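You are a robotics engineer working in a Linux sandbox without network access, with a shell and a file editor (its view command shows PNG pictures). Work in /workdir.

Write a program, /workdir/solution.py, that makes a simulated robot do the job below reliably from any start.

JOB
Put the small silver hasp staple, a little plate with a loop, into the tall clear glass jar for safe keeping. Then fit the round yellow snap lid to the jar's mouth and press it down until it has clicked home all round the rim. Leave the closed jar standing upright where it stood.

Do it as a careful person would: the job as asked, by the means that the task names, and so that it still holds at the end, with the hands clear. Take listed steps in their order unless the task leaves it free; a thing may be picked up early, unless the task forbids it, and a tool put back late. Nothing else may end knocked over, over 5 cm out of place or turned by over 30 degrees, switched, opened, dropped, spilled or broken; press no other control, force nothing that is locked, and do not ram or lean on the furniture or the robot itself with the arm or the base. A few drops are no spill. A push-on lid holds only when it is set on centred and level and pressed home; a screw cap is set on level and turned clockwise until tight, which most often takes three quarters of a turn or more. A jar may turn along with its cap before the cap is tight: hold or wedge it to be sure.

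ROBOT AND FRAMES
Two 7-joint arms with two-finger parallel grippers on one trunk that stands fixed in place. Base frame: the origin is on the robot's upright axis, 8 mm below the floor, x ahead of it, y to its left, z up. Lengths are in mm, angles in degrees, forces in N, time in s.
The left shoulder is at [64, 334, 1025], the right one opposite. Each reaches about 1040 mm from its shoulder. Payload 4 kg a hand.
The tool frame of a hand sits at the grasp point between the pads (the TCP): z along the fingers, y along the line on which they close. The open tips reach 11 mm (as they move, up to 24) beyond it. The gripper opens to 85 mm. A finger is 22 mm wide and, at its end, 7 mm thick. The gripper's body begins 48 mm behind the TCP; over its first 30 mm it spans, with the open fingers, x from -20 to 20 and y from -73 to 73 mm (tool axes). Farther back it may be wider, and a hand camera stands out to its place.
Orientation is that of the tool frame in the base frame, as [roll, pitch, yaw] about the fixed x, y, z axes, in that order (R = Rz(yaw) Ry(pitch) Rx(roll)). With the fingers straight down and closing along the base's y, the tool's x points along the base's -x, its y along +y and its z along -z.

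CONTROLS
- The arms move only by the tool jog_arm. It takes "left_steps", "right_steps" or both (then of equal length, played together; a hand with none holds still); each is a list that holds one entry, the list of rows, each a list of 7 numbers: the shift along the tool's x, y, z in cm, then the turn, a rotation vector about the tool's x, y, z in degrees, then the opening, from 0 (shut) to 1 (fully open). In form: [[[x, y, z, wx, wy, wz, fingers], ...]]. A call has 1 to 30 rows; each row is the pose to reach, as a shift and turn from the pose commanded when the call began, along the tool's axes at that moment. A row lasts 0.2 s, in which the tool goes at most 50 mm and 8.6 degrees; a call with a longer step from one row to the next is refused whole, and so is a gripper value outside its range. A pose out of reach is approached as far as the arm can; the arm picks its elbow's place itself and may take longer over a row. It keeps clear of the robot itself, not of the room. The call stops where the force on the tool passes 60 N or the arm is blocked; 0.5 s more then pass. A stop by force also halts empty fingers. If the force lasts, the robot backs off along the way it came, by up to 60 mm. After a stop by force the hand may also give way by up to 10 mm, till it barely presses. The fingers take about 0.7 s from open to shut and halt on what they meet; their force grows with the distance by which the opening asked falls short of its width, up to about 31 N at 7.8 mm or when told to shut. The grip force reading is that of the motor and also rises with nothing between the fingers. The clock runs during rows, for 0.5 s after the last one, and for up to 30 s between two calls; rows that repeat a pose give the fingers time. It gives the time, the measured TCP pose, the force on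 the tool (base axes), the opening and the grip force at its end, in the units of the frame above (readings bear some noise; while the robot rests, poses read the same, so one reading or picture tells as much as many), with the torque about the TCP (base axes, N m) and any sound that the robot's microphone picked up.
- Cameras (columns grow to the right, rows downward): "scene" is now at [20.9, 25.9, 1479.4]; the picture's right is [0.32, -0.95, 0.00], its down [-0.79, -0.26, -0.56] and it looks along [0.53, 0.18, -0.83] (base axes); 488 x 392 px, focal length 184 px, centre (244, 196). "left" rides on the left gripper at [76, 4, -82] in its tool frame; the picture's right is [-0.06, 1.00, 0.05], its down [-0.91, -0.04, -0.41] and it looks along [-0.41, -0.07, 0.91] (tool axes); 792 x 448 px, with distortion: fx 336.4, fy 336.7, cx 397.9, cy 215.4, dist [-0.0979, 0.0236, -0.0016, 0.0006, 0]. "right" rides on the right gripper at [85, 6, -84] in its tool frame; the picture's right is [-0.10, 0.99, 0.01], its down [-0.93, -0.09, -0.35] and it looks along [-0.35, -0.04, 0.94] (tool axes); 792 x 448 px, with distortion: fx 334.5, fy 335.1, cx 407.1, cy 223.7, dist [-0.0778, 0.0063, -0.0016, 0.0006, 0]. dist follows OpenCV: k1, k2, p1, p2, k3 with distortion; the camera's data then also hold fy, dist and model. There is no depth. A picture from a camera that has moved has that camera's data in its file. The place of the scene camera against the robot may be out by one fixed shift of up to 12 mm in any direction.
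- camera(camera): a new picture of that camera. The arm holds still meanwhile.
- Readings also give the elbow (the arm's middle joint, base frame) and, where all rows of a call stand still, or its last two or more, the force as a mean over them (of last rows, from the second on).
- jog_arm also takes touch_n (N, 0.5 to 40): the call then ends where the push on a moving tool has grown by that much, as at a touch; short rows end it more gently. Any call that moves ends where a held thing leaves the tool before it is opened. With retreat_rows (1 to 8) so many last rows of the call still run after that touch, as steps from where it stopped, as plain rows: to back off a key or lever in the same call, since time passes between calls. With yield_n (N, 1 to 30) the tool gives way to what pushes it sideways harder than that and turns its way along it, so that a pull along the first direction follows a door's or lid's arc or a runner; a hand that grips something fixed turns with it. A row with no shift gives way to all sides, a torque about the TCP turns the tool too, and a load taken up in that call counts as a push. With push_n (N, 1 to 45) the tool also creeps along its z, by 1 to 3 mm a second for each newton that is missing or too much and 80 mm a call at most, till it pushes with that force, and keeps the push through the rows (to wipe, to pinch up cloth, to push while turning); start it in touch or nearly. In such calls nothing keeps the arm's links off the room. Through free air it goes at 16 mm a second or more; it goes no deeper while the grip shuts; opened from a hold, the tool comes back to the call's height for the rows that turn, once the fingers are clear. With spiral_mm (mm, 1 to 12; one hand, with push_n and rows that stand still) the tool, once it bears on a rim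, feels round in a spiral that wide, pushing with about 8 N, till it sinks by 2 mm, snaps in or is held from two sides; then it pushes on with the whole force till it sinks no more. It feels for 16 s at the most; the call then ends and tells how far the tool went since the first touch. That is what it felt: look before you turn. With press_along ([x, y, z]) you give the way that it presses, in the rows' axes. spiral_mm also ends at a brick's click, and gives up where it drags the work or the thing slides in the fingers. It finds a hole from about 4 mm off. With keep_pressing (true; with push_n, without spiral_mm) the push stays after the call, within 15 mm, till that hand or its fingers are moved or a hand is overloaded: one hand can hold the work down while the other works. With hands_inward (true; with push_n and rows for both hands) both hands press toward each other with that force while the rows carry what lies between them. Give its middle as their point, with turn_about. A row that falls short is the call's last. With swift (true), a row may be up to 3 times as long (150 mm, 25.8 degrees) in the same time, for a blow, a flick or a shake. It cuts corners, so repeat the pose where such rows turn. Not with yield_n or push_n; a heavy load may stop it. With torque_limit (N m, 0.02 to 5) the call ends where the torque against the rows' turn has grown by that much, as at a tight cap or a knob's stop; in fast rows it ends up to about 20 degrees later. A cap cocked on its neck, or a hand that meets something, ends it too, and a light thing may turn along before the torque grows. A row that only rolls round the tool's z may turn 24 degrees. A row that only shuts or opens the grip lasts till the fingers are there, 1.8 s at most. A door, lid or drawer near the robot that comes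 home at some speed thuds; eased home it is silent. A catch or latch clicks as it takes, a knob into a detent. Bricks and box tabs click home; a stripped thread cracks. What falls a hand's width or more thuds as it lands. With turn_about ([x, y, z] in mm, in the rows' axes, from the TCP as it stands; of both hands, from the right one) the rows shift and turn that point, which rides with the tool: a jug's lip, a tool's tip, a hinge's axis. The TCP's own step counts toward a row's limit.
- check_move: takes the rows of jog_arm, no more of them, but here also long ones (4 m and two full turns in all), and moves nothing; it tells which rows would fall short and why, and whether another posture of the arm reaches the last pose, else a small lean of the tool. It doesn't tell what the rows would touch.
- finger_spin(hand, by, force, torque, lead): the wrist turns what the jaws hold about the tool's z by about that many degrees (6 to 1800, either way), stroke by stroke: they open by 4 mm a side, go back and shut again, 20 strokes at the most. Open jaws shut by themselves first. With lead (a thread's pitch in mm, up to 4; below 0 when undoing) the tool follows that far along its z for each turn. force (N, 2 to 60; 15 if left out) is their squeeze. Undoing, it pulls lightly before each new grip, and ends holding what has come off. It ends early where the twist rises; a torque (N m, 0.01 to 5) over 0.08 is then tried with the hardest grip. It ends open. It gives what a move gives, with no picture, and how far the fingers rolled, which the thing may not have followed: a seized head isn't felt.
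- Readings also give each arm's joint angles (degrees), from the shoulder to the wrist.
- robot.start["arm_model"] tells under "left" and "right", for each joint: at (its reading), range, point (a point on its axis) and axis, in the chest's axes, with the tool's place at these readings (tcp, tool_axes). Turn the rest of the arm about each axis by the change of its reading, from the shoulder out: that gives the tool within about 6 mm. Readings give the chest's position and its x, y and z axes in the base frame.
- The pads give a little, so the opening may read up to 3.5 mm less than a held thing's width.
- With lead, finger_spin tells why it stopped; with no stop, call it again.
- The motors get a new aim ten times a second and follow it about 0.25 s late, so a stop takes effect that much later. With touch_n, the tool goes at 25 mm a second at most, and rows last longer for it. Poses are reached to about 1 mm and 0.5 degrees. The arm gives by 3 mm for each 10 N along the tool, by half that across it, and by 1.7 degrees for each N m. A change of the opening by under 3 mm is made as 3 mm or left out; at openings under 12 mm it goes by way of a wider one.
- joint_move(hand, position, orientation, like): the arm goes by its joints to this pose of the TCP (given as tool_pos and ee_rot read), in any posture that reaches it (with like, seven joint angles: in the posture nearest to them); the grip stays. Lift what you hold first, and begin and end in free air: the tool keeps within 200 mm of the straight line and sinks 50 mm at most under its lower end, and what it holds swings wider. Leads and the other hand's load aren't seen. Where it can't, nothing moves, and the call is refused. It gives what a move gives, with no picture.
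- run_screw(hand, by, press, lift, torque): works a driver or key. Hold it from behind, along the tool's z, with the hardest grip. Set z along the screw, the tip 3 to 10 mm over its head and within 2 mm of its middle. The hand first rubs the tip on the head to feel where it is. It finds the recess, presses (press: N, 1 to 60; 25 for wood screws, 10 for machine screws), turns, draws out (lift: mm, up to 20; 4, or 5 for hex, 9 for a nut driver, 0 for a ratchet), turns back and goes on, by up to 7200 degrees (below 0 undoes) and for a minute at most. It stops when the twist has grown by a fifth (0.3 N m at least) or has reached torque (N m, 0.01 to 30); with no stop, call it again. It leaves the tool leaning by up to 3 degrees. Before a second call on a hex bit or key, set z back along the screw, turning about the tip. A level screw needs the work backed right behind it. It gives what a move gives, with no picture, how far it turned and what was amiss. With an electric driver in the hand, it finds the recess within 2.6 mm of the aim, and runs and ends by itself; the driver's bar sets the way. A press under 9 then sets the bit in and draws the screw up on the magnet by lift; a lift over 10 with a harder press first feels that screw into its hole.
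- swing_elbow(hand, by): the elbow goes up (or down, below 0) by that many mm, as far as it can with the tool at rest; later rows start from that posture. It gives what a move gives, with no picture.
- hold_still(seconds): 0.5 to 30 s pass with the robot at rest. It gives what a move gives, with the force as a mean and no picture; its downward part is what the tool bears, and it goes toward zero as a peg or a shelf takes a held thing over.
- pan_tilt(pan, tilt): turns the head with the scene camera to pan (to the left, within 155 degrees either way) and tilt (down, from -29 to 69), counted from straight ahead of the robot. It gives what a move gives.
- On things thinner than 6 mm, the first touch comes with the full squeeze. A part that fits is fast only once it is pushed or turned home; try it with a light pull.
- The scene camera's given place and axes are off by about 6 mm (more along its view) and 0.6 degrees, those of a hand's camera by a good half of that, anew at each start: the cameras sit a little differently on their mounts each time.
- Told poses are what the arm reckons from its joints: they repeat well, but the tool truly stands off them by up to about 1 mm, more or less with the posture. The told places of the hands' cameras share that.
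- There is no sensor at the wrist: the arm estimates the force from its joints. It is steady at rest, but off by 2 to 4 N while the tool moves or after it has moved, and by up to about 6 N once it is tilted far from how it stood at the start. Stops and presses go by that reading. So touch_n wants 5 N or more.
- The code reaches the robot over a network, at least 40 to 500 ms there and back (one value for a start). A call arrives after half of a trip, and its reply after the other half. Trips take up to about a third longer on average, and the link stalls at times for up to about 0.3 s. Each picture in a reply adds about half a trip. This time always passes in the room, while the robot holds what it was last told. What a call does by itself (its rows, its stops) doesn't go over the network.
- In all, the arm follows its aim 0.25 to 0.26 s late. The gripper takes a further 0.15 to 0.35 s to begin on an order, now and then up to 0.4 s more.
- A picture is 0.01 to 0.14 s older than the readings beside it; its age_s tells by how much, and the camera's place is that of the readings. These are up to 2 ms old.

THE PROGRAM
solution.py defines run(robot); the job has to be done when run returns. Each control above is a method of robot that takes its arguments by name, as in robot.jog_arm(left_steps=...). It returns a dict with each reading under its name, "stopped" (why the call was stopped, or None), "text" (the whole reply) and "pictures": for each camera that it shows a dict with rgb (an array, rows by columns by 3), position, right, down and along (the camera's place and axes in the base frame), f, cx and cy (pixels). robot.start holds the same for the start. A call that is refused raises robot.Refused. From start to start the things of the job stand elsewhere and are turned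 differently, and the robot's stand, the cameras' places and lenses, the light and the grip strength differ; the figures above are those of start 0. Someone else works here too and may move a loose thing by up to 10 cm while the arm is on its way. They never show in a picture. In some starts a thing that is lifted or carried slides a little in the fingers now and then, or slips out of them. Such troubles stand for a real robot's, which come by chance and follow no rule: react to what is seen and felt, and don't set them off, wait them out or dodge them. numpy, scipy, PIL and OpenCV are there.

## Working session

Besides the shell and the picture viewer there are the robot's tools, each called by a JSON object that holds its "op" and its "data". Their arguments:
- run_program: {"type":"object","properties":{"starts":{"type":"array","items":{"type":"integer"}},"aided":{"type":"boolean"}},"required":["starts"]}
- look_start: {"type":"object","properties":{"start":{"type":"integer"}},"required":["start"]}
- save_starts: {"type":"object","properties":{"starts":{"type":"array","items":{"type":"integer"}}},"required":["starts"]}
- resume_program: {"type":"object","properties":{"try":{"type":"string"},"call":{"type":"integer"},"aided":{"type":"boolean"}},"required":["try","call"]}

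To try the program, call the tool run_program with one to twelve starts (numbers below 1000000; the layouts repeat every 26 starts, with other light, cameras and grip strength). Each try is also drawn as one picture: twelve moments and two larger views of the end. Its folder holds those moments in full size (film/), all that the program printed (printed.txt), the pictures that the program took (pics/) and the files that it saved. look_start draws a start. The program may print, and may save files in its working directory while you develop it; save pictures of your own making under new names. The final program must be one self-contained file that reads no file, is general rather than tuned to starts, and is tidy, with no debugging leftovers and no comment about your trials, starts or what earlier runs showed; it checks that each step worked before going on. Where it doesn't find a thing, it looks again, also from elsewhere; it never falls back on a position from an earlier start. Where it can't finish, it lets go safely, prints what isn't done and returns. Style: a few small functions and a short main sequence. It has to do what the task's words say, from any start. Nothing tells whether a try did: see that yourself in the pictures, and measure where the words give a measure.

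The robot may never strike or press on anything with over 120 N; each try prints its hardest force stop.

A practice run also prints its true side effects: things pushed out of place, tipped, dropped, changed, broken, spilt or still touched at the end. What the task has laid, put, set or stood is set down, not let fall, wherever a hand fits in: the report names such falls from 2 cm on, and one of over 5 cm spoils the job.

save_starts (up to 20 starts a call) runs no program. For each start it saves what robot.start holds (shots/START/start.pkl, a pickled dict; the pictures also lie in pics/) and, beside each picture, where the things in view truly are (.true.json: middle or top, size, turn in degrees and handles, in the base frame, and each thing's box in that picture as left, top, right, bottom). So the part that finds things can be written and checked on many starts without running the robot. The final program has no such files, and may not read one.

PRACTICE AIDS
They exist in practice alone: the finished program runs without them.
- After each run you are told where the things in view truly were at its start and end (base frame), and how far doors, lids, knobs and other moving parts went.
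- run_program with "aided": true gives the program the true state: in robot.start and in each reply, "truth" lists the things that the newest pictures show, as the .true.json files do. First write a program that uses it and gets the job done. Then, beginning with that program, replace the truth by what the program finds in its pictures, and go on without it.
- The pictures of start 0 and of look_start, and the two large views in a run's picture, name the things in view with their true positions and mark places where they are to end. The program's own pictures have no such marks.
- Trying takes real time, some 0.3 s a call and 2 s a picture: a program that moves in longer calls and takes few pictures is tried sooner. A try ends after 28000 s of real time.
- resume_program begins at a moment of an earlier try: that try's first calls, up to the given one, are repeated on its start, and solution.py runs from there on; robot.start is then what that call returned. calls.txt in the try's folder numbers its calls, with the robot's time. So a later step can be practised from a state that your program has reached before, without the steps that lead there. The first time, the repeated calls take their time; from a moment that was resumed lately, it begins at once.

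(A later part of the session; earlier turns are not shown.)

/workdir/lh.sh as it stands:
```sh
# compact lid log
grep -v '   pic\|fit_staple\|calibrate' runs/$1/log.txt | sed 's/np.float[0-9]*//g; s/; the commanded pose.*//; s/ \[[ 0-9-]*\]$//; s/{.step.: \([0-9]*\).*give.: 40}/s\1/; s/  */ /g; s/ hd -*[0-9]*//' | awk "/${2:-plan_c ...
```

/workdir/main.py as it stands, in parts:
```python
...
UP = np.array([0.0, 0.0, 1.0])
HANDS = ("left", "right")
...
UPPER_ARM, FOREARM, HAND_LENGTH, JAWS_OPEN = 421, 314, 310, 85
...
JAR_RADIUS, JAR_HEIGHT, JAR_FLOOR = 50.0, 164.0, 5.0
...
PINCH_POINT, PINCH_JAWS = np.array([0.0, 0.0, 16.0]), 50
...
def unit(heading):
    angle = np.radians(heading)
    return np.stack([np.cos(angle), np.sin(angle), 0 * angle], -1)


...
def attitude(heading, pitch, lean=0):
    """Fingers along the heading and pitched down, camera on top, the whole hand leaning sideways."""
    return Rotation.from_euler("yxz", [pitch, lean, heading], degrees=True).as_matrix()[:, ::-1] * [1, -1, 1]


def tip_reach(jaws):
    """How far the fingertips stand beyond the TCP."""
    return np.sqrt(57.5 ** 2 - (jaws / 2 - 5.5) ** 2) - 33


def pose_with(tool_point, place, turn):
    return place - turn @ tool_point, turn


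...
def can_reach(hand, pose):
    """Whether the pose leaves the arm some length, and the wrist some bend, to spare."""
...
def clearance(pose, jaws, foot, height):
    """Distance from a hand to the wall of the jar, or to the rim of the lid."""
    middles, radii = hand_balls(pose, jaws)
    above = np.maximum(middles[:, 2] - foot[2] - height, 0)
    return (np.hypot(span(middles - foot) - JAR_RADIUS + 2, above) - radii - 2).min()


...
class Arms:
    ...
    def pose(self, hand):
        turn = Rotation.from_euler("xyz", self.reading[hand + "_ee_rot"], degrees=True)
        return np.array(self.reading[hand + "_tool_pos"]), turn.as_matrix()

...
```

{"op": "run_program", "data": {"starts": [111,115,116,117,129,105,127], "aided": true}}

```text
start 111: the program ran to its end; ended at 580 s after 189 calls; force stops 0; side effects: none; picture: runs/049_start111/film.png
truly, at the start (base frame, mm): hasp staple middle [813.0, 90.0, 781.0], turned -28.0 degrees; glass storage jar middle [715.0, 57.0, 852.0], turned -66.0 degrees
truly, at the end (base frame, mm): hasp staple middle [713.0, 56.0, 786.0], turned -59.0 degrees; glass storage jar middle [716.0, 58.0, 852.0], turned -66.0 degrees; hinge leaf middle [832.0, -612.0, 779.0], turned to 0.0 degrees (shut 0.0, open -180.0); black hinge middle [835.0, -613.0, 777.0], turned -136.0 degrees; steel backing bar middle [873.0, 603.0, 783.0], turned -87.0 degrees; hinge leaf middle [909.0, -571.0, 777.0], turned to 0.0 degrees (shut 0.0, open -180.0); black hinge middle [926.0, -556.0, 774.0], turned -143.0 degrees; hinge leaf middle [927.0, -557.0, 771.0], turned to 0.0 degrees (shut 0.0, open -180.0); hinge leaf middle [937.0, -570.0, 777.0], turned to -19.7 degrees (shut 0.0, open -180.0); sheet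 offcut middle [954.0, -540.0, 776.0], turned -94.0 degrees; black hinge middle [938.0, -572.0, 772.0], turned -145.0 degrees; hinge leaf middle [969.0, -553.0, 774.0], turned to 0.0 degrees (shut 0.0, open -180.0); hinge leaf middle [972.0, -576.0, 786.0], turned to 0.0 degrees (shut 0.0, open -180.0); small tin middle [657.0, 806.0, 800.0], turned -87.0 degrees; black hinge middle [974.0, -578.0, 784.0], turned -136.0 degrees; black hinge middle [971.0, -555.0, 772.0], turned -126.0 degrees
truly, parts that move: hinge leaf turns from 0 (shut) to -180 (open) degrees: 0 at the start, 0 to 0 on the way, 0 at the end; hinge leaf turns from 0 (shut) to -180 (open) degrees: 0 at the start, 0 to 0 on the way, 0 at the end; hinge leaf turns from 0 (shut) to -180 (open) degrees: -14.5 at the start, -14.5 to -14.5 on the way, -14.5 at the end; hinge leaf turns from 0 (shut) to -180 (open) degrees: -58.9 at the start, -58.9 to -58.9 on the way, -58.9 at the end; hinge leaf turns from 0 (shut) to -180 (open) degrees: -86.8 at the start, -86.8 to -86.8 on the way, -86.8 at the end; hinge leaf turns from 0 (shut) to -180 (open) degrees: 0 at the start, 0 to 0 on the way, 0 at the end; hinge leaf turns from 0 (shut) to -180 (open) degrees: 0 at the start, 0 to 0 on the way, 0 at the end; hinge leaf turns from 0 (shut) to -180 (open) degrees: 0 at the start, 0 to 0 on the way, 0 at the end
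stow_staple: the staple is not seen where it was sought
stow_staple: the fingers came up without the staple
stow_staple: the fingers came up without the staple
Done: the staple is in the jar and the lid has snapped home.

start 115: the program ran to its end; ended at 382 s after 133 calls; force stops 0; side effects: none; picture: runs/049_start115/film.png
truly, at the start (base frame, mm): hasp staple middle [712.0, 135.0, 786.0], turned -56.0 degrees; glass storage jar middle [591.0, -30.0, 857.0], turned -179.0 degrees
truly, at the end (base frame, mm): hasp staple middle [566.0, -18.0, 791.0], turned 118.0 degrees; glass storage jar middle [591.0, -30.0, 857.0], turned -179.0 degrees; steel backing bar middle [829.0, 557.0, 788.0], turned -90.0 degrees; black hinge middle [758.0, -631.0, 782.0], turned -151.0 degrees; hinge leaf middle [803.0, -617.0, 782.0], turned to 0.0 degrees (shut 0.0, open -180.0); sheet offcut middle [850.0, -590.0, 780.0], turned -98.0 degrees; black hinge middle [835.0, -643.0, 784.0], turned -114.0 degrees; hinge leaf middle [866.0, -625.0, 790.0], turned to 0.0 degrees (shut 0.0, open -180.0); hinge leaf middle [843.0, -662.0, 789.0], turned to -0.1 degrees (shut 0.0, open -180.0); black hinge middle [774.0, -695.0, 778.0], turned -133.0 degrees; small tin middle [624.0, 770.0, 805.0], turned -90.0 degrees; rivet snap middle [948.0, -568.0, 790.0], turned 149.0 degrees; black hinge middle [884.0, -671.0, 781.0], turned -119.0 degrees; front bolt guide middle [1007.0, -497.0, 823.0], slid to 41.4 (shut 29.0, open 85.0); spare bolt guide middle [1007.0, -557.0, 836.0], turned -69.0 degrees; spare bolt guide middle [981.0, -466.0, 780.0], turned -15.0 degrees
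truly, parts that move: hinge leaf turns from 0 (shut) to -180 (open) degrees: -86.7 at the start, -86.7 to -86.7 on the way, -86.7 at the end; hinge leaf turns from 0 (shut) to -180 (open) degrees: 0 at the start, 0 to 0 on the way, 0 at the end; hinge leaf turns from 0 (shut) to -180 (open) degrees: 0 at the start, 0 to 0 on the way, 0 at the end; hinge leaf turns from 0 (shut) to -180 (open) degrees: -14.2 at the start, -14.2 to -14.2 on the way, -14.2 at the end; hinge leaf turns from 0 (shut) to -180 (open) degrees: 0 at the start, 0 to 0 on the way, 0 at the end; left drawer slides from 0 (shut) to 330 (open) mm: 0 at the start, 0 to 0 on the way, 0 at the end; front bolt guide slides from 29 (shut) to 85 (open) mm: 41.4 at the start, 29 to 84 on the way, 41.4 at the end; hinge leaf turns from 0 (shut) to -180 (open) degrees: 0 at the start, 0 to 0 on the way, 0 at the end
stow_staple: the staple is not seen where it was sought
Done: the staple is in the jar and the lid has snapped home.

start 116: the program ran to its end; ended at 536 s after 190 calls; force stops 0; side effects: none; picture: runs/049_start116/film.png
truly, at the start (base frame, mm): hasp staple middle [696.0, 297.0, 798.0], turned 58.0 degrees; glass storage jar middle [759.0, 13.0, 869.0], turned -14.0 degrees
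truly, at the end (base frame, mm): hasp staple middle [773.0, 5.0, 803.0], turned 65.0 degrees; glass storage jar middle [760.0, 12.0, 869.0], turned -14.0 degrees; steel backing bar middle [817.0, 614.0, 801.0], turned -83.0 degrees; hinge leaf middle [851.0, -601.0, 796.0], turned to 0.0 degrees (shut 0.0, open -180.0); hinge leaf middle [840.0, -613.0, 792.0], turned to -58.9 degrees (shut 0.0, open -180.0); black hinge middle [853.0, -602.0, 793.0], turned -132.0 degrees; hinge leaf middle [925.0, -555.0, 794.0], turned to 0.0 degrees (shut 0.0, open -180.0); black hinge middle [928.0, -556.0, 792.0], turned -105.0 degrees; black hinge middle [940.0, -539.0, 790.0], turned -139.0 degrees; hinge leaf middle [942.0, -541.0, 788.0], turned to 0.0 degrees (shut 0.0, open -180.0); hinge leaf middle [953.0, -553.0, 793.0], turned to -17.3 degrees (shut 0.0, open -180.0); black hinge middle [954.0, -555.0, 788.0], turned -142.0 degrees; sheet offcut middle [969.0, -523.0, 792.0], turned -91.0 degrees; black hinge middle [959.0, -577.0, 796.0], turned -108.0 degrees; hinge leaf middle [962.0, -578.0, 794.0], turned to 0.0 degrees (shut 0.0, open -180.0); black hinge middle [969.0, -574.0, 794.0], turned 1.0 degrees
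truly, parts that move: hinge leaf turns from 0 (shut) to -180 (open) degrees: 0 at the start, 0 to 0 on the way, 0 at the end; hinge leaf turns from 0 (shut) to -180 (open) degrees: 0 at the start, 0 to 0 on the way, 0 at the end; hinge leaf turns from 0 (shut) to -180 (open) degrees: -14.5 at the start, -14.5 to -14.5 on the way, -14.5 at the end; hinge leaf turns from 0 (shut) to -180 (open) degrees: -58.9 at the start, -58.9 to -58.9 on the way, -58.9 at the end; hinge leaf turns from 0 (shut) to -180 (open) degrees: -86.8 at the start, -86.8 to -86.8 on the way, -86.8 at the end; hinge leaf turns from 0 (shut) to -180 (open) degrees: 0 at the start, 0 to 0 on the way, 0 at the end; hinge leaf turns from 0 (shut) to -180 (open) degrees: 0 at the start, 0 to 0 on the way, 0 at the end; hinge leaf turns from 0 (shut) to -180 (open) degrees: 0 at the start, 0 to 0 on the way, 0 at the end
stow_staple: the fingers came up without the staple
stow_staple: the staple is not seen where it was sought
stow_staple: stopped in row 8 (left hand): the held thing left the tool; the commanded pose is now the measured one
Done: the staple is in the jar and the lid has snapped home.

start 117: the program ran to its end; ended at 1139 s after 368 calls; force stops 1, the hardest at 60 N; side effects: none; picture: runs/049_start117/film.png
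truly, at the start (base frame, mm): hasp staple middle [872.0, 35.0, 791.0], turned -174.0 degrees; glass storage jar middle [763.0, -179.0, 862.0], turned -79.0 degrees
truly, at the end (base frame, mm): hasp staple middle [777.0, -189.0, 796.0], turned -126.0 degrees; glass storage jar middle [763.0, -179.0, 862.0], turned -79.0 degrees; lid middle [760.0, -345.0, 793.0], turned -76.0 degrees; small tin middle [780.0, 631.0, 810.0], turned -96.0 degrees; steel backing bar middle [960.0, 397.0, 794.0], turned -96.0 degrees; old punched disc middle [920.0, 261.0, 781.0], turned -58.0 degrees; hinge leaf middle [774.0, -781.0, 791.0], turned to -87.9 degrees (shut 0.0, open -180.0); old punched disc middle [927.0, 238.0, 781.0], turned 130.0 degrees; sheet offcut middle [858.0, -746.0, 785.0], turned -104.0 degrees
truly, parts that move: kitchen scale tare button slides from 0 (shut) to 2 (open) mm: -0 at the start, -0 to -0 on the way, -0 at the end; hinge leaf turns from 0 (shut) to -180 (open) degrees: 0 at the start, 0 to 0 on the way, 0 at the end; hinge leaf turns from 0 (shut) to -180 (open) degrees: -87.9 at the start, -87.9 to -87.9 on the way, -87.9 at the end; left drawer slides from 0 (shut) to 330 (open) mm: 0 at the start, 0 to 0 on the way, 0 at the end; hinge leaf turns from 0 (shut) to -180 (open) degrees: 0 at the start, -87.9 to 0 on the way, -87.9 at the end; hinge leaf turns from 0 (shut) to -180 (open) degrees: 0 at the start, 0 to 0 on the way, 0 at the end; hinge leaf turns from 0 (shut) to -180 (open) degrees: 0 at the start, 0 to 0 on the way, 0 at the end; hinge leaf turns from 0 (shut) to -180 (open) degrees: 0 at the start, 0 to 0 on the way, 0 at the end
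stow_staple: the fingers came up without the staple
close_jar: the hands can't reach round the lid
close_jar: the hands can't reach round the lid
close_jar: the hands can't reach round the lid
close_jar: the hands can't reach round the lid
close_jar: the hands can't reach round the lid
close_jar: the hands can't reach round the lid
close_jar: the hands can't reach round the lid
close_jar: the hands can't reach round the lid
Not done: the staple is in the jar, but the lid is not pressed home.

start 129: the program ran to its end; ended at 502 s after 135 calls; force stops 0; side effects: none; picture: runs/049_start129/film.png
truly, at the start (base frame, mm): hasp staple middle [784.0, -13.0, 792.0], turned -166.0 degrees; glass storage jar middle [688.0, -102.0, 863.0], turned 80.0 degrees
truly, at the end (base frame, mm): hasp staple middle [766.0, -101.0, 792.0], turned -167.0 degrees; glass storage jar middle [688.0, -102.0, 863.0], turned 80.0 degrees; lid middle [696.0, -239.0, 794.0], turned -101.0 degrees; steel backing bar middle [894.0, 479.0, 794.0], turned -96.0 degrees; old punched disc middle [854.0, 344.0, 782.0], turned -57.0 degrees; small tin middle [714.0, 713.0, 811.0], turned -96.0 degrees; old punched disc middle [861.0, 321.0, 782.0], turned 130.0 degrees; punched disc middle [880.0, 334.0, 782.0], turned -84.0 degrees; old punched disc middle [861.0, 306.0, 782.0], turned -26.0 degrees; punched disc middle [844.0, 285.0, 782.0], turned -53.0 degrees; punched disc middle [890.0, 342.0, 782.0], turned -65.0 degrees; old punched disc middle [899.0, 349.0, 782.0], turned -79.0 degrees; punched disc middle [875.0, 300.0, 782.0], turned -31.0 degrees; punched disc middle [851.0, 274.0, 782.0], turned -80.0 degrees; old punched disc middle [870.0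, 291.0, 782.0], turned -56.0 degrees; punched disc middle [820.0, 242.0, 782.0], turned -105.0 degrees
truly, parts that move: hinge leaf turns from 0 (shut) to -180 (open) degrees: 0 at the start, 0 to 0 on the way, 0 at the end; hinge leaf turns from 0 (shut) to -180 (open) degrees: 0 at the start, 0 to 0 on the way, 0 at the end; front bolt guide slides from 29 (shut) to 85 (open) mm: 41.4 at the start, 29 to 41.4 on the way, 41.4 at the end; hinge leaf turns from 0 (shut) to -180 (open) degrees: -86.6 at the start, -86.6 to -86.6 on the way, -86.6 at the end; hinge leaf turns from 0 (shut) to -180 (open) degrees: 0 at the start, 0 to 0 on the way, 0 at the end; left drawer slides from 0 (shut) to 330 (open) mm: 0 at the start, 0 to 0 on the way, 0 at the end; rear bolt guide slides from -85 (shut) to -21 (open) mm: -72.1 at the start, -72.1 to -72.1 on the way, -72.1 at the end
stow_staple: the staple is not seen where it was sought
stow_staple: no hand can get there
stow_staple: no hand can get there
stow_staple: no hand can get there
stow_staple: no hand can get there
stow_staple: no hand can get there
stow_staple: no hand can get there
stow_staple: no hand can get there
Not done: the staple is not in the jar, and the lid is not on.

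start 105: the program ran to its end; ended at 227 s after 89 calls; force stops 0; side effects: none; picture: runs/049_start105/film.png
truly, at the start (base frame, mm): hasp staple middle [777.0, 283.0, 785.0], turned 75.0 degrees; glass storage jar middle [737.0, -33.0, 856.0], turned -55.0 degrees
truly, at the end (base frame, mm): hasp staple middle [749.0, -42.0, 790.0], turned 59.0 degrees; glass storage jar middle [736.0, -33.0, 856.0], turned -56.0 degrees; small tin middle [778.0, 687.0, 804.0], turned -96.0 degrees; steel backing bar middle [957.0, 452.0, 788.0], turned -96.0 degrees; lid middle [736.0, -33.0, 942.0], turned -96.0 degrees; spare bolt guide middle [992.0, -582.0, 779.0], turned -21.0 degrees; rivet snap middle [948.0, -679.0, 789.0], turned 143.0 degrees; front bolt guide middle [1015.0, -616.0, 823.0], slid to 41.4 (shut 29.0, open 85.0)
truly, parts that move: front bolt guide slides from 29 (shut) to 85 (open) mm: 41.4 at the start, 41.4 to 41.4 on the way, 41.4 at the end; hinge leaf turns from 0 (shut) to -180 (open) degrees: 0 at the start, 0 to 0 on the way, 0 at the end; hinge leaf turns from 0 (shut) to -180 (open) degrees: 0 at the start, 0 to 0 on the way, 0 at the end; hinge leaf turns from 0 (shut) to -180 (open) degrees: -14.5 at the start, -14.5 to -14.5 on the way, -14.5 at the end; hinge leaf turns from 0 (shut) to -180 (open) degrees: -86.8 at the start, -86.8 to -86.8 on the way, -86.8 at the end; hinge leaf turns from 0 (shut) to -180 (open) degrees: 0 at the start, 0 to 0 on the way, 0 at the end
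Done: the staple is in the jar and the lid has snapped home.

start 127: the program ran to its end; ended at 211 s after 88 calls; force stops 0; side effects: none; picture: runs/049_start127/film.png
truly, at the start (base frame, mm): hasp staple middle [584.0, 113.0, 787.0], turned 57.0 degrees; glass storage jar middle [603.0, 30.0, 859.0], turned 80.0 degrees; lid middle [667.0, -231.0, 789.0], turned -92.0 degrees
truly, at the end (base frame, mm): hasp staple middle [593.0, 35.0, 792.0], turned 66.0 degrees; glass storage jar middle [604.0, 30.0, 859.0], turned 80.0 degrees; steel backing bar middle [851.0, 489.0, 791.0], turned -92.0 degrees; small tin middle [654.0, 710.0, 807.0], turned -92.0 degrees; sheet offcut middle [831.0, -658.0, 782.0], turned -100.0 degrees; front bolt guide middle [990.0, -571.0, 825.0], slid to 41.4 (shut 29.0, open 85.0); spare bolt guide middle [965.0, -539.0, 781.0], turned -17.0 degrees; rivet snap middle [928.0, -639.0, 791.0], turned 147.0 degrees; rivet middle [981.0, -424.0, 779.0], turned -85.0 degrees; spare bolt guide middle [990.0, -495.0, 782.0], turned 4.0 degrees; front bolt guide middle [993.0, -581.0, 810.0], slid to 29.0 (shut 29.0, open 85.0); spare bolt guide middle [1014.0, -559.0, 814.0], turned -13.0 degrees; sliding bolt middle [1022.0, -615.0, 830.0], turned 167.0 degrees
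truly, parts that move: left drawer slides from 0 (shut) to 330 (open) mm: 0 at the start, 0 to 0 on the way, 0 at the end; front bolt guide slides from 29 (shut) to 85 (open) mm: 41.4 at the start, 29 to 41.4 on the way, 29 at the end; hinge leaf turns from 0 (shut) to -180 (open) degrees: 0 at the start, 0 to 0 on the way, 0 at the end; hinge leaf turns from 0 (shut) to -180 (open) degrees: -85.9 at the start, -85.9 to -85.9 on the way, -85.9 at the end; hinge leaf turns from 0 (shut) to -180 (open) degrees: 0 at the start, 0 to 0 on the way, 0 at the end; hinge leaf turns from 0 (shut) to -180 (open) degrees: -19.8 at the start, -19.8 to -19.8 on the way, -19.8 at the end
Done: the staple is in the jar and the lid has snapped home.
```

```bash
cd /workdir && sh lh.sh 049_start117 'plan_slide' 400 | grep -v 'back_off\|calibrate\|jar_evid' | cut -c1-200 | head -42; grep -n '60 N\|force' runs/049_start117/log.txt | cut -c1-250
```

```text
 plan_slide slide_lid/fit_lid/close_jar [ 703.75 -361.44 780.14]
 plan_reach slide_lid/fit_lid/close_jar ('right', 0, array([ 0.42, -0. , -0.91]))
238.9 slide_lid/fit_lid {'jaws': 0} True  | err [-0.2 -0.2 0.8] F [0.9, -0.2, -1.5] op 0.0 | err [-0.2 1. 1.2] F [1.8, 0.2, -0.3] op 0.0
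247.8 slide_lid/fit_lid {'step': 10, 'touch_n': 10} True  | err [ 0.1 -0.1 0.7] F [1.6, 2.5, 0.9] op 0.0
250.3 slide_lid/fit_lid/close_jar {'step': 2, 'touch_n': 6} False stopped in row 10 (right hand): the force on the tool changed by as much as was asked | err [ 0.5 0.6 16.2] F [1.6, 2.3, 0.1] op 0.0
251.4 slide_lid/fit_lid/close_jar s3 True  | err [ 0. -0.1 7.9] F [-1.2, 2.1, 9.6] op 0.0
254.6 slide_lid/fit_lid/close_jar s6 True  | err [-0.4 -0.3 0.2] F [3.0, 1.8, 0.5] op 0.0
259.0 rise/slide_lid/fit_lid {'jaws': 85} True  | err [-0.2 -0.2 0.8] F [1.6, 0.0, -1.6] op 85.0 | err [-0.1 -0.3 0.3] F [2.1, 0.6, -0.2] op 84.6
 TRUTH lid [768.0, -335.0, 793.0] 0 -66.0
 search lid_evidence match_lid/survey/fit_lid [ 770. -334.69 779.86] 0.67
 search lid_evidence match_lid/survey/fit_lid [ 741.25 -197.19 946.61] 0.1
 search lid_evidence match_lid/survey [ 770. -334.69 779.54] 0.67
 search lid_evidence match_lid/survey [ 735.62 -197.5 947.54] 0.1
 plan_slide slide_lid/fit_lid/close_jar [ 700. -348.69 779.54]
 plan_reach slide_lid/fit_lid/close_jar ('right', 0, array([ 0.42, -0. , -0.91]))
358.4 slide_lid/fit_lid {'jaws': 0} True  | err [ 0. 1.1 -0.1] F [1.2, -0.7, -2.3] op 0.0 | err [-0. 1.1 0.5] F [1.3, 1.6, -0.9] op 0.0
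367.3 slide_lid/fit_lid {'step': 10, 'touch_n': 10} True  | err [-0. 0.2 -0.4] F [2.7, 0.3, 0.6] op 0.0
369.6 slide_lid/fit_lid/close_jar {'step': 2, 'touch_n': 6} False stopped in row 9 (right hand): the force on the tool changed by as much as was asked | err [-0.2 0.3 16.8] F [2.3, 0.7, 2.4] op 0.0
370.7 slide_lid/fit_lid/close_jar s3 True  | err [ 1. -0.1 7.7] F [-2.4, 0.3, 11.6] op 0.0
373.2 slide_lid/fit_lid/close_jar s6 False stopped in row 10 (right hand): the force on the tool passed its limit at 60 N (the readings are from after the stop) | err [26.5 6.4 8.4] F [1.8, 1.4, -0.5]
377.5 rise/slide_lid/fit_lid {'jaws': 85} True  | err [-0.1 0.3 0. ] F [0.8, -1.2, -2.2] op 85.0 | err [ 0. -1. 0.6] F [0.7, -0.3, -1.0] op 85.0
 TRUTH lid [768.0, -334.0, 793.0] 0 -65.0
 search lid_evidence match_lid/survey/fit_lid [ 769.38 -334.06 779.32] 0.67
 search lid_evidence match_lid/survey/fit_lid [ 726.56 -213.44 944.82] 0.11
 search lid_evidence match_lid/survey [ 769.06 -334.38 779.06] 0.68
 search lid_evidence match_lid/survey [ 748.12 -192.19 938.31] 0.1
 plan_slide slide_lid/fit_lid/close_jar [ 699.06 -348.38 779.06]
 plan_reach slide_lid/fit_lid/close_jar ('right', 0, array([ 0.42, -0. , -0.91]))
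476.7 slide_lid/fit_lid {'jaws': 0} True  | err [-0.5 0.7 0. ] F [2.5, -0.8, -1.5] op 0.0 | err [0.3 0.5 0.6] F [0.6, 1.4, -0.2] op 0.0
484.9 slide_lid/fit_lid {'step': 10, 'touch_n': 10} True  | err [ 0.2 -0.1 -0.7] F [3.1, 0.5, 1.8] op 0.0
487.1 slide_lid/fit_lid/close_jar {'step': 2, 'touch_n': 6} False stopped in row 8 (right hand): the force on the tool changed by as much as was asked | err [ 0.4 -0.2 17.1] F [2.3, 1.8, 1.9] op 0.0
488.3 slide_lid/fit_lid/close_jar s3 True  | err [0.4 0. 7.9] F [-1.6, 1.6, 11.2] op 0.0
491.2 slide_lid/fit_lid/close_jar s6 True  | err [-0.7 0.3 -0.6] F [2.9, 1.1, 0.2] op 0.0
495.5 rise/slide_lid/fit_lid {'jaws': 85} True  | err [-0.5 0.5 0. ] F [2.0, -0.4, -1.0] op 85.0 | err [-1.3 0.8 -0.3] F [1.9, 1.3, 1.1] op 85.0
 TRUTH lid [767.0, -334.0, 793.0] 0 -65.0
 search lid_evidence match_lid/survey/fit_lid [ 768.44 -333.75 778.86] 0.67
 search lid_evidence match_lid/survey/fit_lid [ 737.19 -200.31 945.92] 0.1
 search lid_evidence match_lid/survey [ 768.44 -334.06 778.68] 0.67
 search lid_evidence match_lid/survey [ 745.94 -191.88 937.62] 0.1
 plan_slide slide_lid/fit_lid/close_jar [ 698.44 -348.06 778.68]
 plan_reach slide_lid/fit_lid/close_jar ('right', 0, array([ 0.42, -0. , -0.91]))
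45:77.0 pick_staple/stow_staple {'step': 2, 'touch_n': 6} False stopped in row 13 (left hand): the force on the tool changed by as much as was asked; the commanded pose now lies on the row's line, as far along as the tool got 
105:158.1 pick_staple/stow_staple {'step': 2, 'touch_n': 6} False stopped in row 13 (left hand): the force on the tool changed by as much as was asked; the commanded pose now lies on the row's line, as far along as the tool got 
164:250.3 slide_lid/fit_lid/close_jar {'step': 2, 'touch_n': 6} False stopped in row 10 (right hand): the force on the tool changed by as much as was asked; the commanded pose now lies on the row's line, as far along as the tool got 
227:369.6 slide_lid/fit_lid/close_jar {'step': 2, 'touch_n': 6} False stopped in row 9 (right hand): the force on the tool changed by as much as was asked; the commanded pose now lies on the row's line, as far along as the tool got 
231:373.2 slide_lid/fit_lid/close_jar {'step': 6, 'give': 40} False stopped in row 10 (right hand): the force on the tool passed its limit at 60 N (the readings are from after the stop); the commanded pose is now the measured one 
290:487.1 slide_lid/fit_lid/close_jar {'step': 2, 'touch_n': 6} False stopped in row 8 (right hand): the force on the tool changed by as much as was asked; the commanded pose now lies on the row's line, as far along as the tool got 
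353:603.2 slide_lid/fit_lid/close_jar {'step': 2, 'touch_n': 6} False stopped in row 9 (right hand): the force on the tool changed by as much as was asked; the commanded pose now lies on the row's line, as far along as the tool got 
416:722.3 slide_lid/fit_lid/close_jar {'step': 2, 'touch_n': 6} False stopped in row 8 (right hand): the force on the tool changed by as much as was asked; the commanded pose now lies on the row's line, as far along as the tool got 
479:839.8 slide_lid/fit_lid/close_jar {'step': 2, 'touch_n': 6} False stopped in row 8 (right hand): the force on the tool changed by as much as was asked; the commanded pose now lies on the row's line, as far along as the tool got 
542:959.8 slide_lid/fit_lid/close_jar {'step': 2, 'touch_n': 6} False stopped in row 7 (right hand): the force on the tool changed by as much as was asked; the commanded pose now lies on the row's line, as far along as the tool got 
605:1080.1 slide_lid/fit_lid/close_jar {'step': 2, 'touch_n': 6} False stopped in row 8 (right hand): the force on the tool changed by as much as was asked; the commanded pose now lies on the row's line, as far along as the tool got 
```

```bash
cd /workdir && for s in 111 116 117 115 129; do echo "== $s"; grep 'TRUTH hasp\|plan_reach\|fit_staple pick\|jaws.: 0' -A1 runs/049_start$s/log.txt | grep -v '^--\|   pic\|slide\|jaws.: 50\|touch_n' | sed 's/np.float[0-9]*//g; s/  */ /g; s/ \[[ 0-9-]*\]$//; s/pick_staple.stow_staple//' | cut -c1-130 | head -22; done
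```

```text
== 111
 TRUTH hasp staple [813.0, 90.0, 781.0] 0 -28.0
 TRUTH glass storage jar [715.0, 57.0, 852.0] 0 -66.0
 plan_reach  ('left', -75, array([ 0.71, -0. , -0.71]))
 TRUTH hasp staple [794.0, -5.0, 781.0] 0 -29.0
 fit_staple  Staple(score=(0.14921786), foot=array([810. , 103. , 769.06]), yaw=(6.0))
82.0 back_off/rise {'step': 20} True 
 plan_reach  ('right', 70, array([ 0.71, -0. , -0.71]))
 fit_staple  Staple(score=(0.5689967), foot=array([795. , -3.5 , 769.32]), yaw=(-27.0))
168.6  {'jaws': 0, 'rest': 2} True 
 r [790.8 -14.4 799.4] err [-0.7 0.2 0.2] hd 70 F [0.0, -0.8, -0.6] op 2.0
 TRUTH hasp staple [790.0, -7.0, 781.0] 0 -20.0
 plan_reach  ('right', 75, array([ 0.71, -0. , -0.71]))
 fit_staple  Staple(score=(0.59498817), foot=array([790. , -5.5 , 770.71]), yaw=(-15.0))
257.0  {'jaws': 0, 'rest': 2} True 
 r [787.4 -16.4 798.5] err [-0.3 0. -0.7] hd 75 F [0.3, -0.6, -0.8] op 2.0
 TRUTH hasp staple [797.0, -5.0, 781.0] 0 -26.0
 plan_reach  ('right', 70, array([ 0.71, -0. , -0.71]))
 fit_staple  Staple(score=(0.58029175), foot=array([796. , -3. , 770.63]), yaw=(-30.0))
347.2  {'jaws': 0, 'rest': 2} True 
 r [792. -13.6 798.6] err [-0.4 0.3 -0.5] hd 70 F [-0.7, 0.2, -0.1] op 2.0
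 TRUTH hasp staple [726.0, 64.0, 989.0] 19 -59.0
 TRUTH hasp staple [726.0, 63.0, 989.0] 19 -59.0
== 116
 TRUTH hasp staple [696.0, 297.0, 798.0] 0 58.0
 TRUTH glass storage jar [759.0, 13.0, 869.0] 0 -14.0
 plan_reach  ('left', -35, array([ 0.42, -0. , -0.91]))
 fit_staple  Staple(score=(0.768312), foot=array([694.5 , 299. , 784.19]), yaw=(57.0))
83.3  {'jaws': 0, 'rest': 2} True 
 l [688.7 303.2 816.4] err [-0.4 0. -0.2] hd -35 F [0.2, 0.7, -2.1] op 2.0
 TRUTH hasp staple [695.0, 297.0, 798.0] 0 54.0
 plan_reach  ('left', -40, array([ 0.42, 0. , -0.91]))
 TRUTH hasp staple [620.0, 302.0, 798.0] 0 16.0
 fit_staple  Staple(score=(0.25011352), foot=array([699.5 , 296.5 , 786.84]), yaw=(36.0))
159.2 back_off/rise {'step': 20} True 
 plan_reach  ('left', -75, array([ 0.42, -0. , -0.91]))
 fit_staple  Staple(score=(0.8634379), foot=array([619.5 , 302. , 786.56]), yaw=(15.0))
239.5  {'jaws': 0, 'rest': 2} True 
 l [617.8 308. 816.2] err [-0.2 -0.7 -0.3] hd -75 F [1.4, 3.6, -1.8] op 2.0
 TRUTH hasp staple [697.0, 222.0, 798.0] 0 76.0
 plan_reach  ('left', -10, array([ 0.42, -0. , -0.91]))
 fit_staple  Staple(score=(0.8019371), foot=array([696. , 221.5 , 786.71]), yaw=(75.0))
328.6  {'jaws': 0, 'rest': 2} True 
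 l [689.5 222.6 816.1] err [-0.2 -0.6 -0.7] hd -10 F [0.2, -0.6, 1.6] op 2.0
 TRUTH hasp staple [772.0, 5.0, 1008.0] 0 65.0
 TRUTH hasp staple [773.0, 5.0, 923.0] 0 65.0
== 117
 TRUTH hasp staple [872.0, 35.0, 791.0] 0 -174.0
 TRUTH glass storage jar [763.0, -179.0, 862.0] 0 -79.0
 plan_reach  ('left', -55, array([ 0.71, 0. , -0.71]))
 fit_staple  Staple(score=(0.54382455), foot=array([873.5 , 35.5 , 777.86]), yaw=(-84.0))
79.7  {'jaws': 0, 'rest': 2} True 
 l [866.5 45. 808.9] err [-0.4 0.2 -0.1] hd -55 F [0.2, 0.0, -2.5] op 2.0
 TRUTH hasp staple [873.0, 36.0, 791.0] 0 -145.0
 plan_reach  ('left', -50, array([ 0.71, 0. , -0.71]))
 fit_staple  Staple(score=(0.55800366), foot=array([874. , 34.5 , 780.27]), yaw=(36.0))
161.0  {'jaws': 0, 'rest': 2} True 
 l [866.5 43.1 808.3] err [-0.3 0.1 -0.6] hd -50 F [0.8, 0.7, -0.6] op 2.0
 TRUTH hasp staple [777.0, -189.0, 998.0] 0 -126.0
 TRUTH hasp staple [777.0, -189.0, 925.0] 0 -126.0
 TRUTH hasp staple [777.0, -189.0, 796.0] 0 -126.0
 l [ 669.8 469.8 1060.8] err [-0.2 -0.2 0.8] hd -65 F [0.9, -0.2, -1.5] op 0.0
 l [ 670. 471.1 1059.9] err [ 0. 1.1 -0.1] hd -65 F [1.2, -0.7, -2.3] op 0.0
 l [ 669.5 470.7 1060. ] err [-0.5 0.7 0. ] hd -65 F [2.5, -0.8, -1.5] op 0.0
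 l [ 669.8 470.2 1060.4] err [-0.2 0.2 0.4] hd -65 F [0.0, -1.5, -2.1] op 0.0
 l [ 669.4 470.1 1060.2] err [-0.6 0.1 0.2] hd -65 F [0.3, -0.2, -3.0] op 0.0
 l [ 669.5 470.5 1059.4] err [-0.5 0.5 -0.6] hd -65 F [0.7, -0.1, -2.5] op 0.0
 l [ 669.5 470.5 1060. ] err [-0.5 0.5 0. ] hd -65 F [2.4, -0.5, -1.1] op 0.0
 l [ 669.6 470.7 1059.4] err [-0.4 0.7 -0.6] hd -65 F [-0.1, -0.2, -2.0] op 0.0
== 115
 TRUTH hasp staple [712.0, 135.0, 786.0] 0 -56.0
 TRUTH glass storage jar [591.0, -30.0, 857.0] 0 -179.0
 plan_reach  ('left', 35, array([ 0.42, -0. , -0.91]))
 TRUTH hasp staple [650.0, 75.0, 786.0] 0 -42.0
 fit_staple  Staple(score=(0.33816516), foot=array([719. , 129.5 , 774.66]), yaw=(165.0))
77.6 back_off/rise {'step': 20} True 
 plan_reach  ('left', -100, array([ 0.57, 0. , -0.82]))
 fit_staple  Staple(score=(0.62862897), foot=array([649.5 , 74.5 , 774.34]), yaw=(-42.0))
164.1  {'jaws': 0, 'rest': 2} True 
 l [651. 84. 803.6] err [-0.5 0.1 -0.6] hd -100 F [0.5, -1.2, -1.3] op 1.9
 TRUTH hasp staple [596.0, -33.0, 994.0] 25 55.0
 TRUTH hasp staple [596.0, -33.0, 905.0] 25 55.0
 TRUTH hasp staple [566.0, -19.0, 791.0] 0 119.0
 l [ 669.9 469.7 1060.9] err [-0.1 -0.3 0.9] hd -65 F [1.1, -0.2, -1.0] op 0.0
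 TRUTH hasp staple [566.0, -18.0, 791.0] 0 118.0
 TRUTH glass storage jar [591.0, -29.0, 857.0] 0 -179.0
== 129
 TRUTH hasp staple [784.0, -13.0, 792.0] 0 -166.0
 TRUTH glass storage jar [688.0, -102.0, 863.0] 0 80.0
 plan_reach  ('left', -65, array([ 0.57, 0. , -0.82]))
 TRUTH hasp staple [766.0, -101.0, 792.0] 0 -167.0
 fit_staple  Staple(score=(0.13439366), foot=array([792.5 , -7. , 782.76]), yaw=(-60.0))
84.0 back_off/rise {'step': 20} True 
```

```bash
cd /workdir && for s in 049_start111 049_start116 049_start117 047_start4102 048_start4102 048_start74; do echo "== $s"; grep "jaws.: 0, .rest" -A9 runs/$s/log.txt | grep -v '   pic\|unfold' | sed 's/np.float[0-9]*//g; s/  */ /g; s/ \[[ 0-9-]*\]$//; s/pick_staple.stow_staple//; s/; the commanded pose is now the measured one//; s/ err \[[^]]*\]//' | grep -v 'op [458][0-9]' | cut -c1-150 | head -24; done
```

```text
== 049_start111
168.6  {'jaws': 0, 'rest': 2} True 
 r [790.8 -14.4 799.4] hd 70 F [0.0, -0.8, -0.6] op 2.0
170.2 back_off/rise {'step': 20} False stopped in row 4 (right hand): the held thing left the tool 
 r [791.1 -14.4 874.5] hd 70 F [0.0, 0.3, -0.8] op 0.0
172.5 back_off/rise {'step': 20} True 
 r [ 791. -14.8 1011.6] hd 70 F [-1.0, -0.8, -1.3] op 0.0
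174.6 rise/ {'jaws': 85} True 
--
257.0  {'jaws': 0, 'rest': 2} True 
 r [787.4 -16.4 798.5] hd 75 F [0.3, -0.6, -0.8] op 2.0
258.7 back_off/rise {'step': 20} False stopped in row 5 (right hand): the held thing left the tool 
 r [787. -16.5 878.7] hd 75 F [0.8, 0.7, -0.3] op 0.0
261.0 back_off/rise {'step': 20} True 
 r [ 787. -16.6 1011.1] hd 75 F [0.3, -0.4, -0.6] op 0.0
263.1 rise/ {'jaws': 85} True 
--
347.2  {'jaws': 0, 'rest': 2} True 
 r [792. -13.6 798.6] hd 70 F [-0.7, 0.2, -0.1] op 2.0
350.2 back_off/rise {'step': 20} True 
 r [ 791.6 -14.2 1010.3] hd 70 F [-0.4, 0.2, -1.3] op 2.0
351.8 rise/ {'jaws': 85} True 
353.9 lower_into_jar/stow_staple {'step': 20} True 
 r [ 722.5 61.6 1009.9] hd 31 F [-0.9, 0.0, 0.3] op 2.0
== 049_start116
83.3  {'jaws': 0, 'rest': 2} True 
 l [688.7 303.2 816.4] hd -35 F [0.2, 0.7, -2.1] op 2.0
84.8 back_off/rise {'step': 20} False stopped in row 6 (left hand): the held thing left the tool 
 l [688.5 302.5 921.2] hd -35 F [-0.7, 1.2, -1.9] op 0.0
86.6 back_off/rise {'step': 20} True 
 l [ 689.4 303. 1027. ] hd -35 F [1.1, 2.1, 1.3] op 0.0
88.2 rise/ {'jaws': 85} True 
--
239.5  {'jaws': 0, 'rest': 2} True 
 l [617.8 308. 816.2] hd -75 F [1.4, 3.6, -1.8] op 2.0
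242.4 back_off/rise {'step': 20} True 
 l [ 618.3 308.4 1027. ] hd -75 F [0.2, 1.9, -1.4] op 2.0
243.8 rise/ {'jaws': 85} True 
245.8 lower_into_jar/stow_staple {'step': 20} False stopped in row 8 (left hand): the held thing left the tool ['heard: thud']
 l [ 682.8 179.1 1026.1] hd -25 F [0.6, 0.9, -0.2] op 0.0
--
328.6  {'jaws': 0, 'rest': 2} True 
 l [689.5 222.6 816.1] hd -10 F [0.2, -0.6, 1.6] op 2.0
332.1 back_off/rise {'step': 20} True 
 l [ 688.8 222.1 1027.1] hd -10 F [-0.8, 0.9, -0.5] op 2.0
333.5 rise/ {'jaws': 85} True 
336.6 lower_into_jar/stow_staple {'step': 20} True 
 l [ 765.3 8.3 1025.8] hd -25 F [1.2, 0.8, -0.4] op 2.0
== 049_start117
79.7  {'jaws': 0, 'rest': 2} True 
 l [866.5 45. 808.9] hd -55 F [0.2, 0.0, -2.5] op 2.0
81.0 back_off/rise {'step': 20} False stopped in row 4 (left hand): the held thing left the tool 
 l [867. 44.5 878. ] hd -55 F [0.8, 0.7, -1.9] op 0.0
83.3 back_off/rise {'step': 20} True 
 l [ 866.4 45. 1020.8] hd -55 F [-0.6, 0.5, -1.3] op 0.0
85.0 rise/ {'jaws': 85} True 
--
161.0  {'jaws': 0, 'rest': 2} True 
 l [866.5 43.1 808.3] hd -50 F [0.8, 0.7, -0.6] op 2.0
164.5 back_off/rise {'step': 20} True 
 l [ 866.1 43.8 1019.3] hd -50 F [0.2, -0.4, -4.6] op 2.0
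165.8 rise/ {'jaws': 85} True 
169.1 lower_into_jar/stow_staple {'step': 20} True 
 l [ 768.8 -182.7 1015.5] hd -36 F [-0.7, -0.6, -4.1] op 2.0
== 047_start4102
77.1  {'jaws': 0, 'rest': 2} True 
 l [647.5 48.5 801.8] hd -50 F [0.4, 1.2, -1.6] op 2.0
78.4 back_off/rise {'step': 20} False stopped in row 5 (left hand): the held thing left the tool 
 l [647. 48.6 878.4] hd -50 F [0.3, 0.7, -1.3] op 0.0
81.1 back_off/rise {'step': 20} True 
 l [ 647.3 47.8 1012.9] hd -50 F [0.6, 1.8, -0.7] op 0.0
82.7 rise/ {'jaws': 85} True 
--
158.3  {'jaws': 0, 'rest': 2} True 
 l [648.9 47.6 802.3] hd -45 F [-0.1, 0.1, -1.6] op 2.0
161.2 back_off/rise {'step': 20} False stopped in row 11 (left hand): the held thing left the tool ['heard: thud']
 l [ 648.7 48.3 1012.7] hd -45 F [-1.0, 1.2, -1.2] op 0.0
162.8 back_off/rise {'step': 20} True 
 l [ 648.7 48.4 1012.8] hd -45 F [-0.8, 1.0, -1.2] op 0.0
164.3 rise/ {'jaws': 85} True 
--
240.5  {'jaws': 0, 'rest': 2} True 
 l [567.8 67.7 801.7] hd -69 F [-0.1, -1.1, -0.5] op 2.0
244.0 back_off/rise {'step': 20} True 
 l [ 570. 68.1 1012.2] hd -69 F [-0.3, 1.3, -1.6] op 2.0
245.4 rise/ {'jaws': 85} True 
248.9 lower_into_jar/stow_staple {'step': 20} True 
 l [ 756.3 -156.9 1007.9] hd -35 F [-0.7, 0.5, 0.7] op 2.0
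== 048_start4102
77.9  {'jaws': 0, 'rest': 2} True 
 l [647.8 48.8 802.7] hd -50 F [0.3, -0.1, -1.8] op 2.0
79.8 back_off/rise {'step': 20} False stopped in row 7 (left hand): the held thing left the tool 
 l [647.7 49. 931.9] hd -50 F [0.2, 0.1, -0.7] op 0.0
82.2 back_off/rise {'step': 20} True 
 l [ 647.8 49.4 1013. ] hd -50 F [0.2, -0.6, -1.5] op 0.0
83.7 rise/ {'jaws': 85} True 
--
158.9  {'jaws': 0, 'rest': 2} True 
 l [649.7 47.7 802.7] hd -45 F [-0.3, 0.1, -0.7] op 2.0
162.4 back_off/rise {'step': 20} True 
 l [ 649.5 47.8 1012.3] hd -45 F [-1.1, 0.0, -0.8] op 2.0
163.8 rise/ {'jaws': 85} True 
167.5 lower_into_jar/stow_staple {'step': 20} True 
 l [ 756.5 -155.7 1010.4] hd -35 F [0.0, 0.8, -1.3] op 2.0
== 048_start74
81.8  {'jaws': 0, 'rest': 2} True 
 l [690.8 267.5 811.1] hd 5 F [-0.1, -1.2, -0.2] op 2.1
85.3 back_off/rise {'step': 20} True 
 l [ 691.2 267.1 1021.1] hd 5 F [-0.9, 1.4, 0.1] op 2.1
86.8 rise/ {'jaws': 85} True 
88.3 lower_into_jar/stow_staple {'step': 20} False stopped in row 5 (left hand): the held thing left the tool ['heard: thud']
 l [ 739.2 193.5 1020.2] hd -22 F [-1.0, 2.6, -0.6] op 0.0
--
167.2  {'jaws': 0, 'rest': 2} True 
 l [950.5 213.4 810.2] hd -20 F [-0.3, 0.6, 0.4] op 2.1
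170.8 back_off/rise {'step': 20} True 
 l [ 950.5 212.9 1021.5] hd -20 F [0.6, 0.8, -1.2] op 2.1
172.3 rise/ {'jaws': 85} True 
176.0 lower_into_jar/stow_staple {'step': 20} True 
 l [ 853.1 15.3 1016.9] hd -22 F [0.7, -0.2, 1.5] op 2.1
```

```bash
cd /workdir && cat > t49.py <<'E'
import main
from main import *
def balls2(pose, jaws):
    half, tip = jaws / 2, tip_reach(jaws)
    one_side = [*((x, half + y, tip - z, r) for x in (-5, 5) for y, z, r in ((2, 5, 7), (4, 19, 8), (7, 34, 11))), (0, half / 2 + 30, tip - 55, 18),
                (0, half / 4 + 44, -65, 20), (88, 0, -95, 26), (58, 30, -155, 22), (-35, 0, -82, 24),
                *((0, 0, z, 47) for z in range(-115, -HAND_LENGTH, -38))]
    balls = np.array([(x, y * side, z, r) for x, y, z, r in one_side for side in (-1, 1)])
    return pose[0] + balls[:, :3] @ pose[1].T, balls[:, 3]
def feas(jar,spot,H,leans,P):
    ok=set()
    for hand,heading,pitch,lean in product(HANDS,range(-H,H+1,5),(45,55,65),leans):
        turn=attitude(heading,pitch,lean); pose=pose_with(PINCH_POINT,spot+14*UP,turn)
        if not can_reach(hand,(pose[0]+211*UP,turn)): continue
        for jaws,sk in P:
            if clearance(pose,jaws,jar,JAR_HEIGHT)>0:
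                ok|={y for y in range(0,180,10) if abs((heading-y)%180-90)<=sk}; break
        if len(ok)==18: break
    return len(ok)
old=main.hand_balls
for jar in ([688,-102,780.],[797,238,780.],[790,20,780.]):
  jar=np.array(jar); print(jar)
  for name,b,H,leans,P in (('now',old,100,(0,-15,15),((50,90),)),('new',balls2,120,(0,-15,15),((50,90),(32,90),(20,35),(12,12))),('new25',balls2,130,(0,-15,15,-25,25),((50,90),(32,90),(20,35),(12,12)))):
    main.hand_balls=b
    print(name,' | '.join(f'r{r}: '+' '.join('%2d'%feas(jar,jar+r*unit(float(a)),H,leans,P) for a in (-90,-45,-20,0,20,45,90,180)) for r in (66,72,78,88,100)))
E
python3 t49.py
```

```text
[ 688. -102.  780.]
now r66: 18  0  0  0  0  0 18 18 | r72: 18  0  0  0  0  0 18 18 | r78: 18 18  0  0  0 18 18 18 | r88: 18 18  0  0  0 18 18 18 | r100: 18 18 18  0 18 18 18 18
new r66: 18  0  0  0  0  0 18 18 | r72: 18 18  0  0  0 10 18 18 | r78: 18 18  0  0  0 18 18 18 | r88: 18 18 18  0  3 18 18 18 | r100: 18 18 18  0 18 18 18 18
new25 r66: 18 18  0  0  0  5 18 18 | r72: 18 18  8  0  0 18 18 18 | r78: 18 18 18  0 18 18 18 18 | r88: 18 18 18  0  8 18 18 18 | r100: 18 18 18  0 18 18 18 18
[797. 238. 780.]
now r66: 18  0  0  0  0  0 18 18 | r72: 18  0  0  0  0  0 18 18 | r78: 18  0  0  0  0  0 18 18 | r88: 18  0  0  0  0  0 18 18 | r100: 18  0  0  0  0 18 18 18
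new r66: 18  0  0  0  0  0 18 18 | r72: 18  0  0  0  0  0 18 18 | r78: 18  0  0  0  0  0 18 18 | r88: 18  0  0  0  0 18 18 18 | r100: 18  0  0  0  0 18 18 18
new25 r66: 18  0  0  0  0  0 18 18 | r72: 18  0  0  0  0  7 18 18 | r78: 18  0  0  0  0 18 18 18 | r88: 18  0  0  0  0 18 18 18 | r100: 18  0  0  0  0 18 18 18
[790.  20. 780.]
now r66: 18  0  0  0  0  0 18 18 | r72: 18  0  0  0  0  0 18 18 | r78: 18  0  0  0  0  0 18 18 | r88: 18 18  0  0  0 18 18 18 | r100: 18 18  0  0  0 18 18 18
new r66: 18  0  0  0  0  0 18 18 | r72: 18  0  0  0  0  0 18 18 | r78: 18  0  0  0  0 18 18 18 | r88: 18 18  0  0  0 18 18 18 | r100: 18 18  0  0  0 18 18 18
new25 r66: 18  0  0  0  0  0 18 18 | r72: 18  7  0  0  0  7 18 18 | r78: 18 18  0  0  0 18 18 18 | r88: 18 18  0  0  0 18 18 18 | r100: 18 18  0  0  0 18 18 18
```

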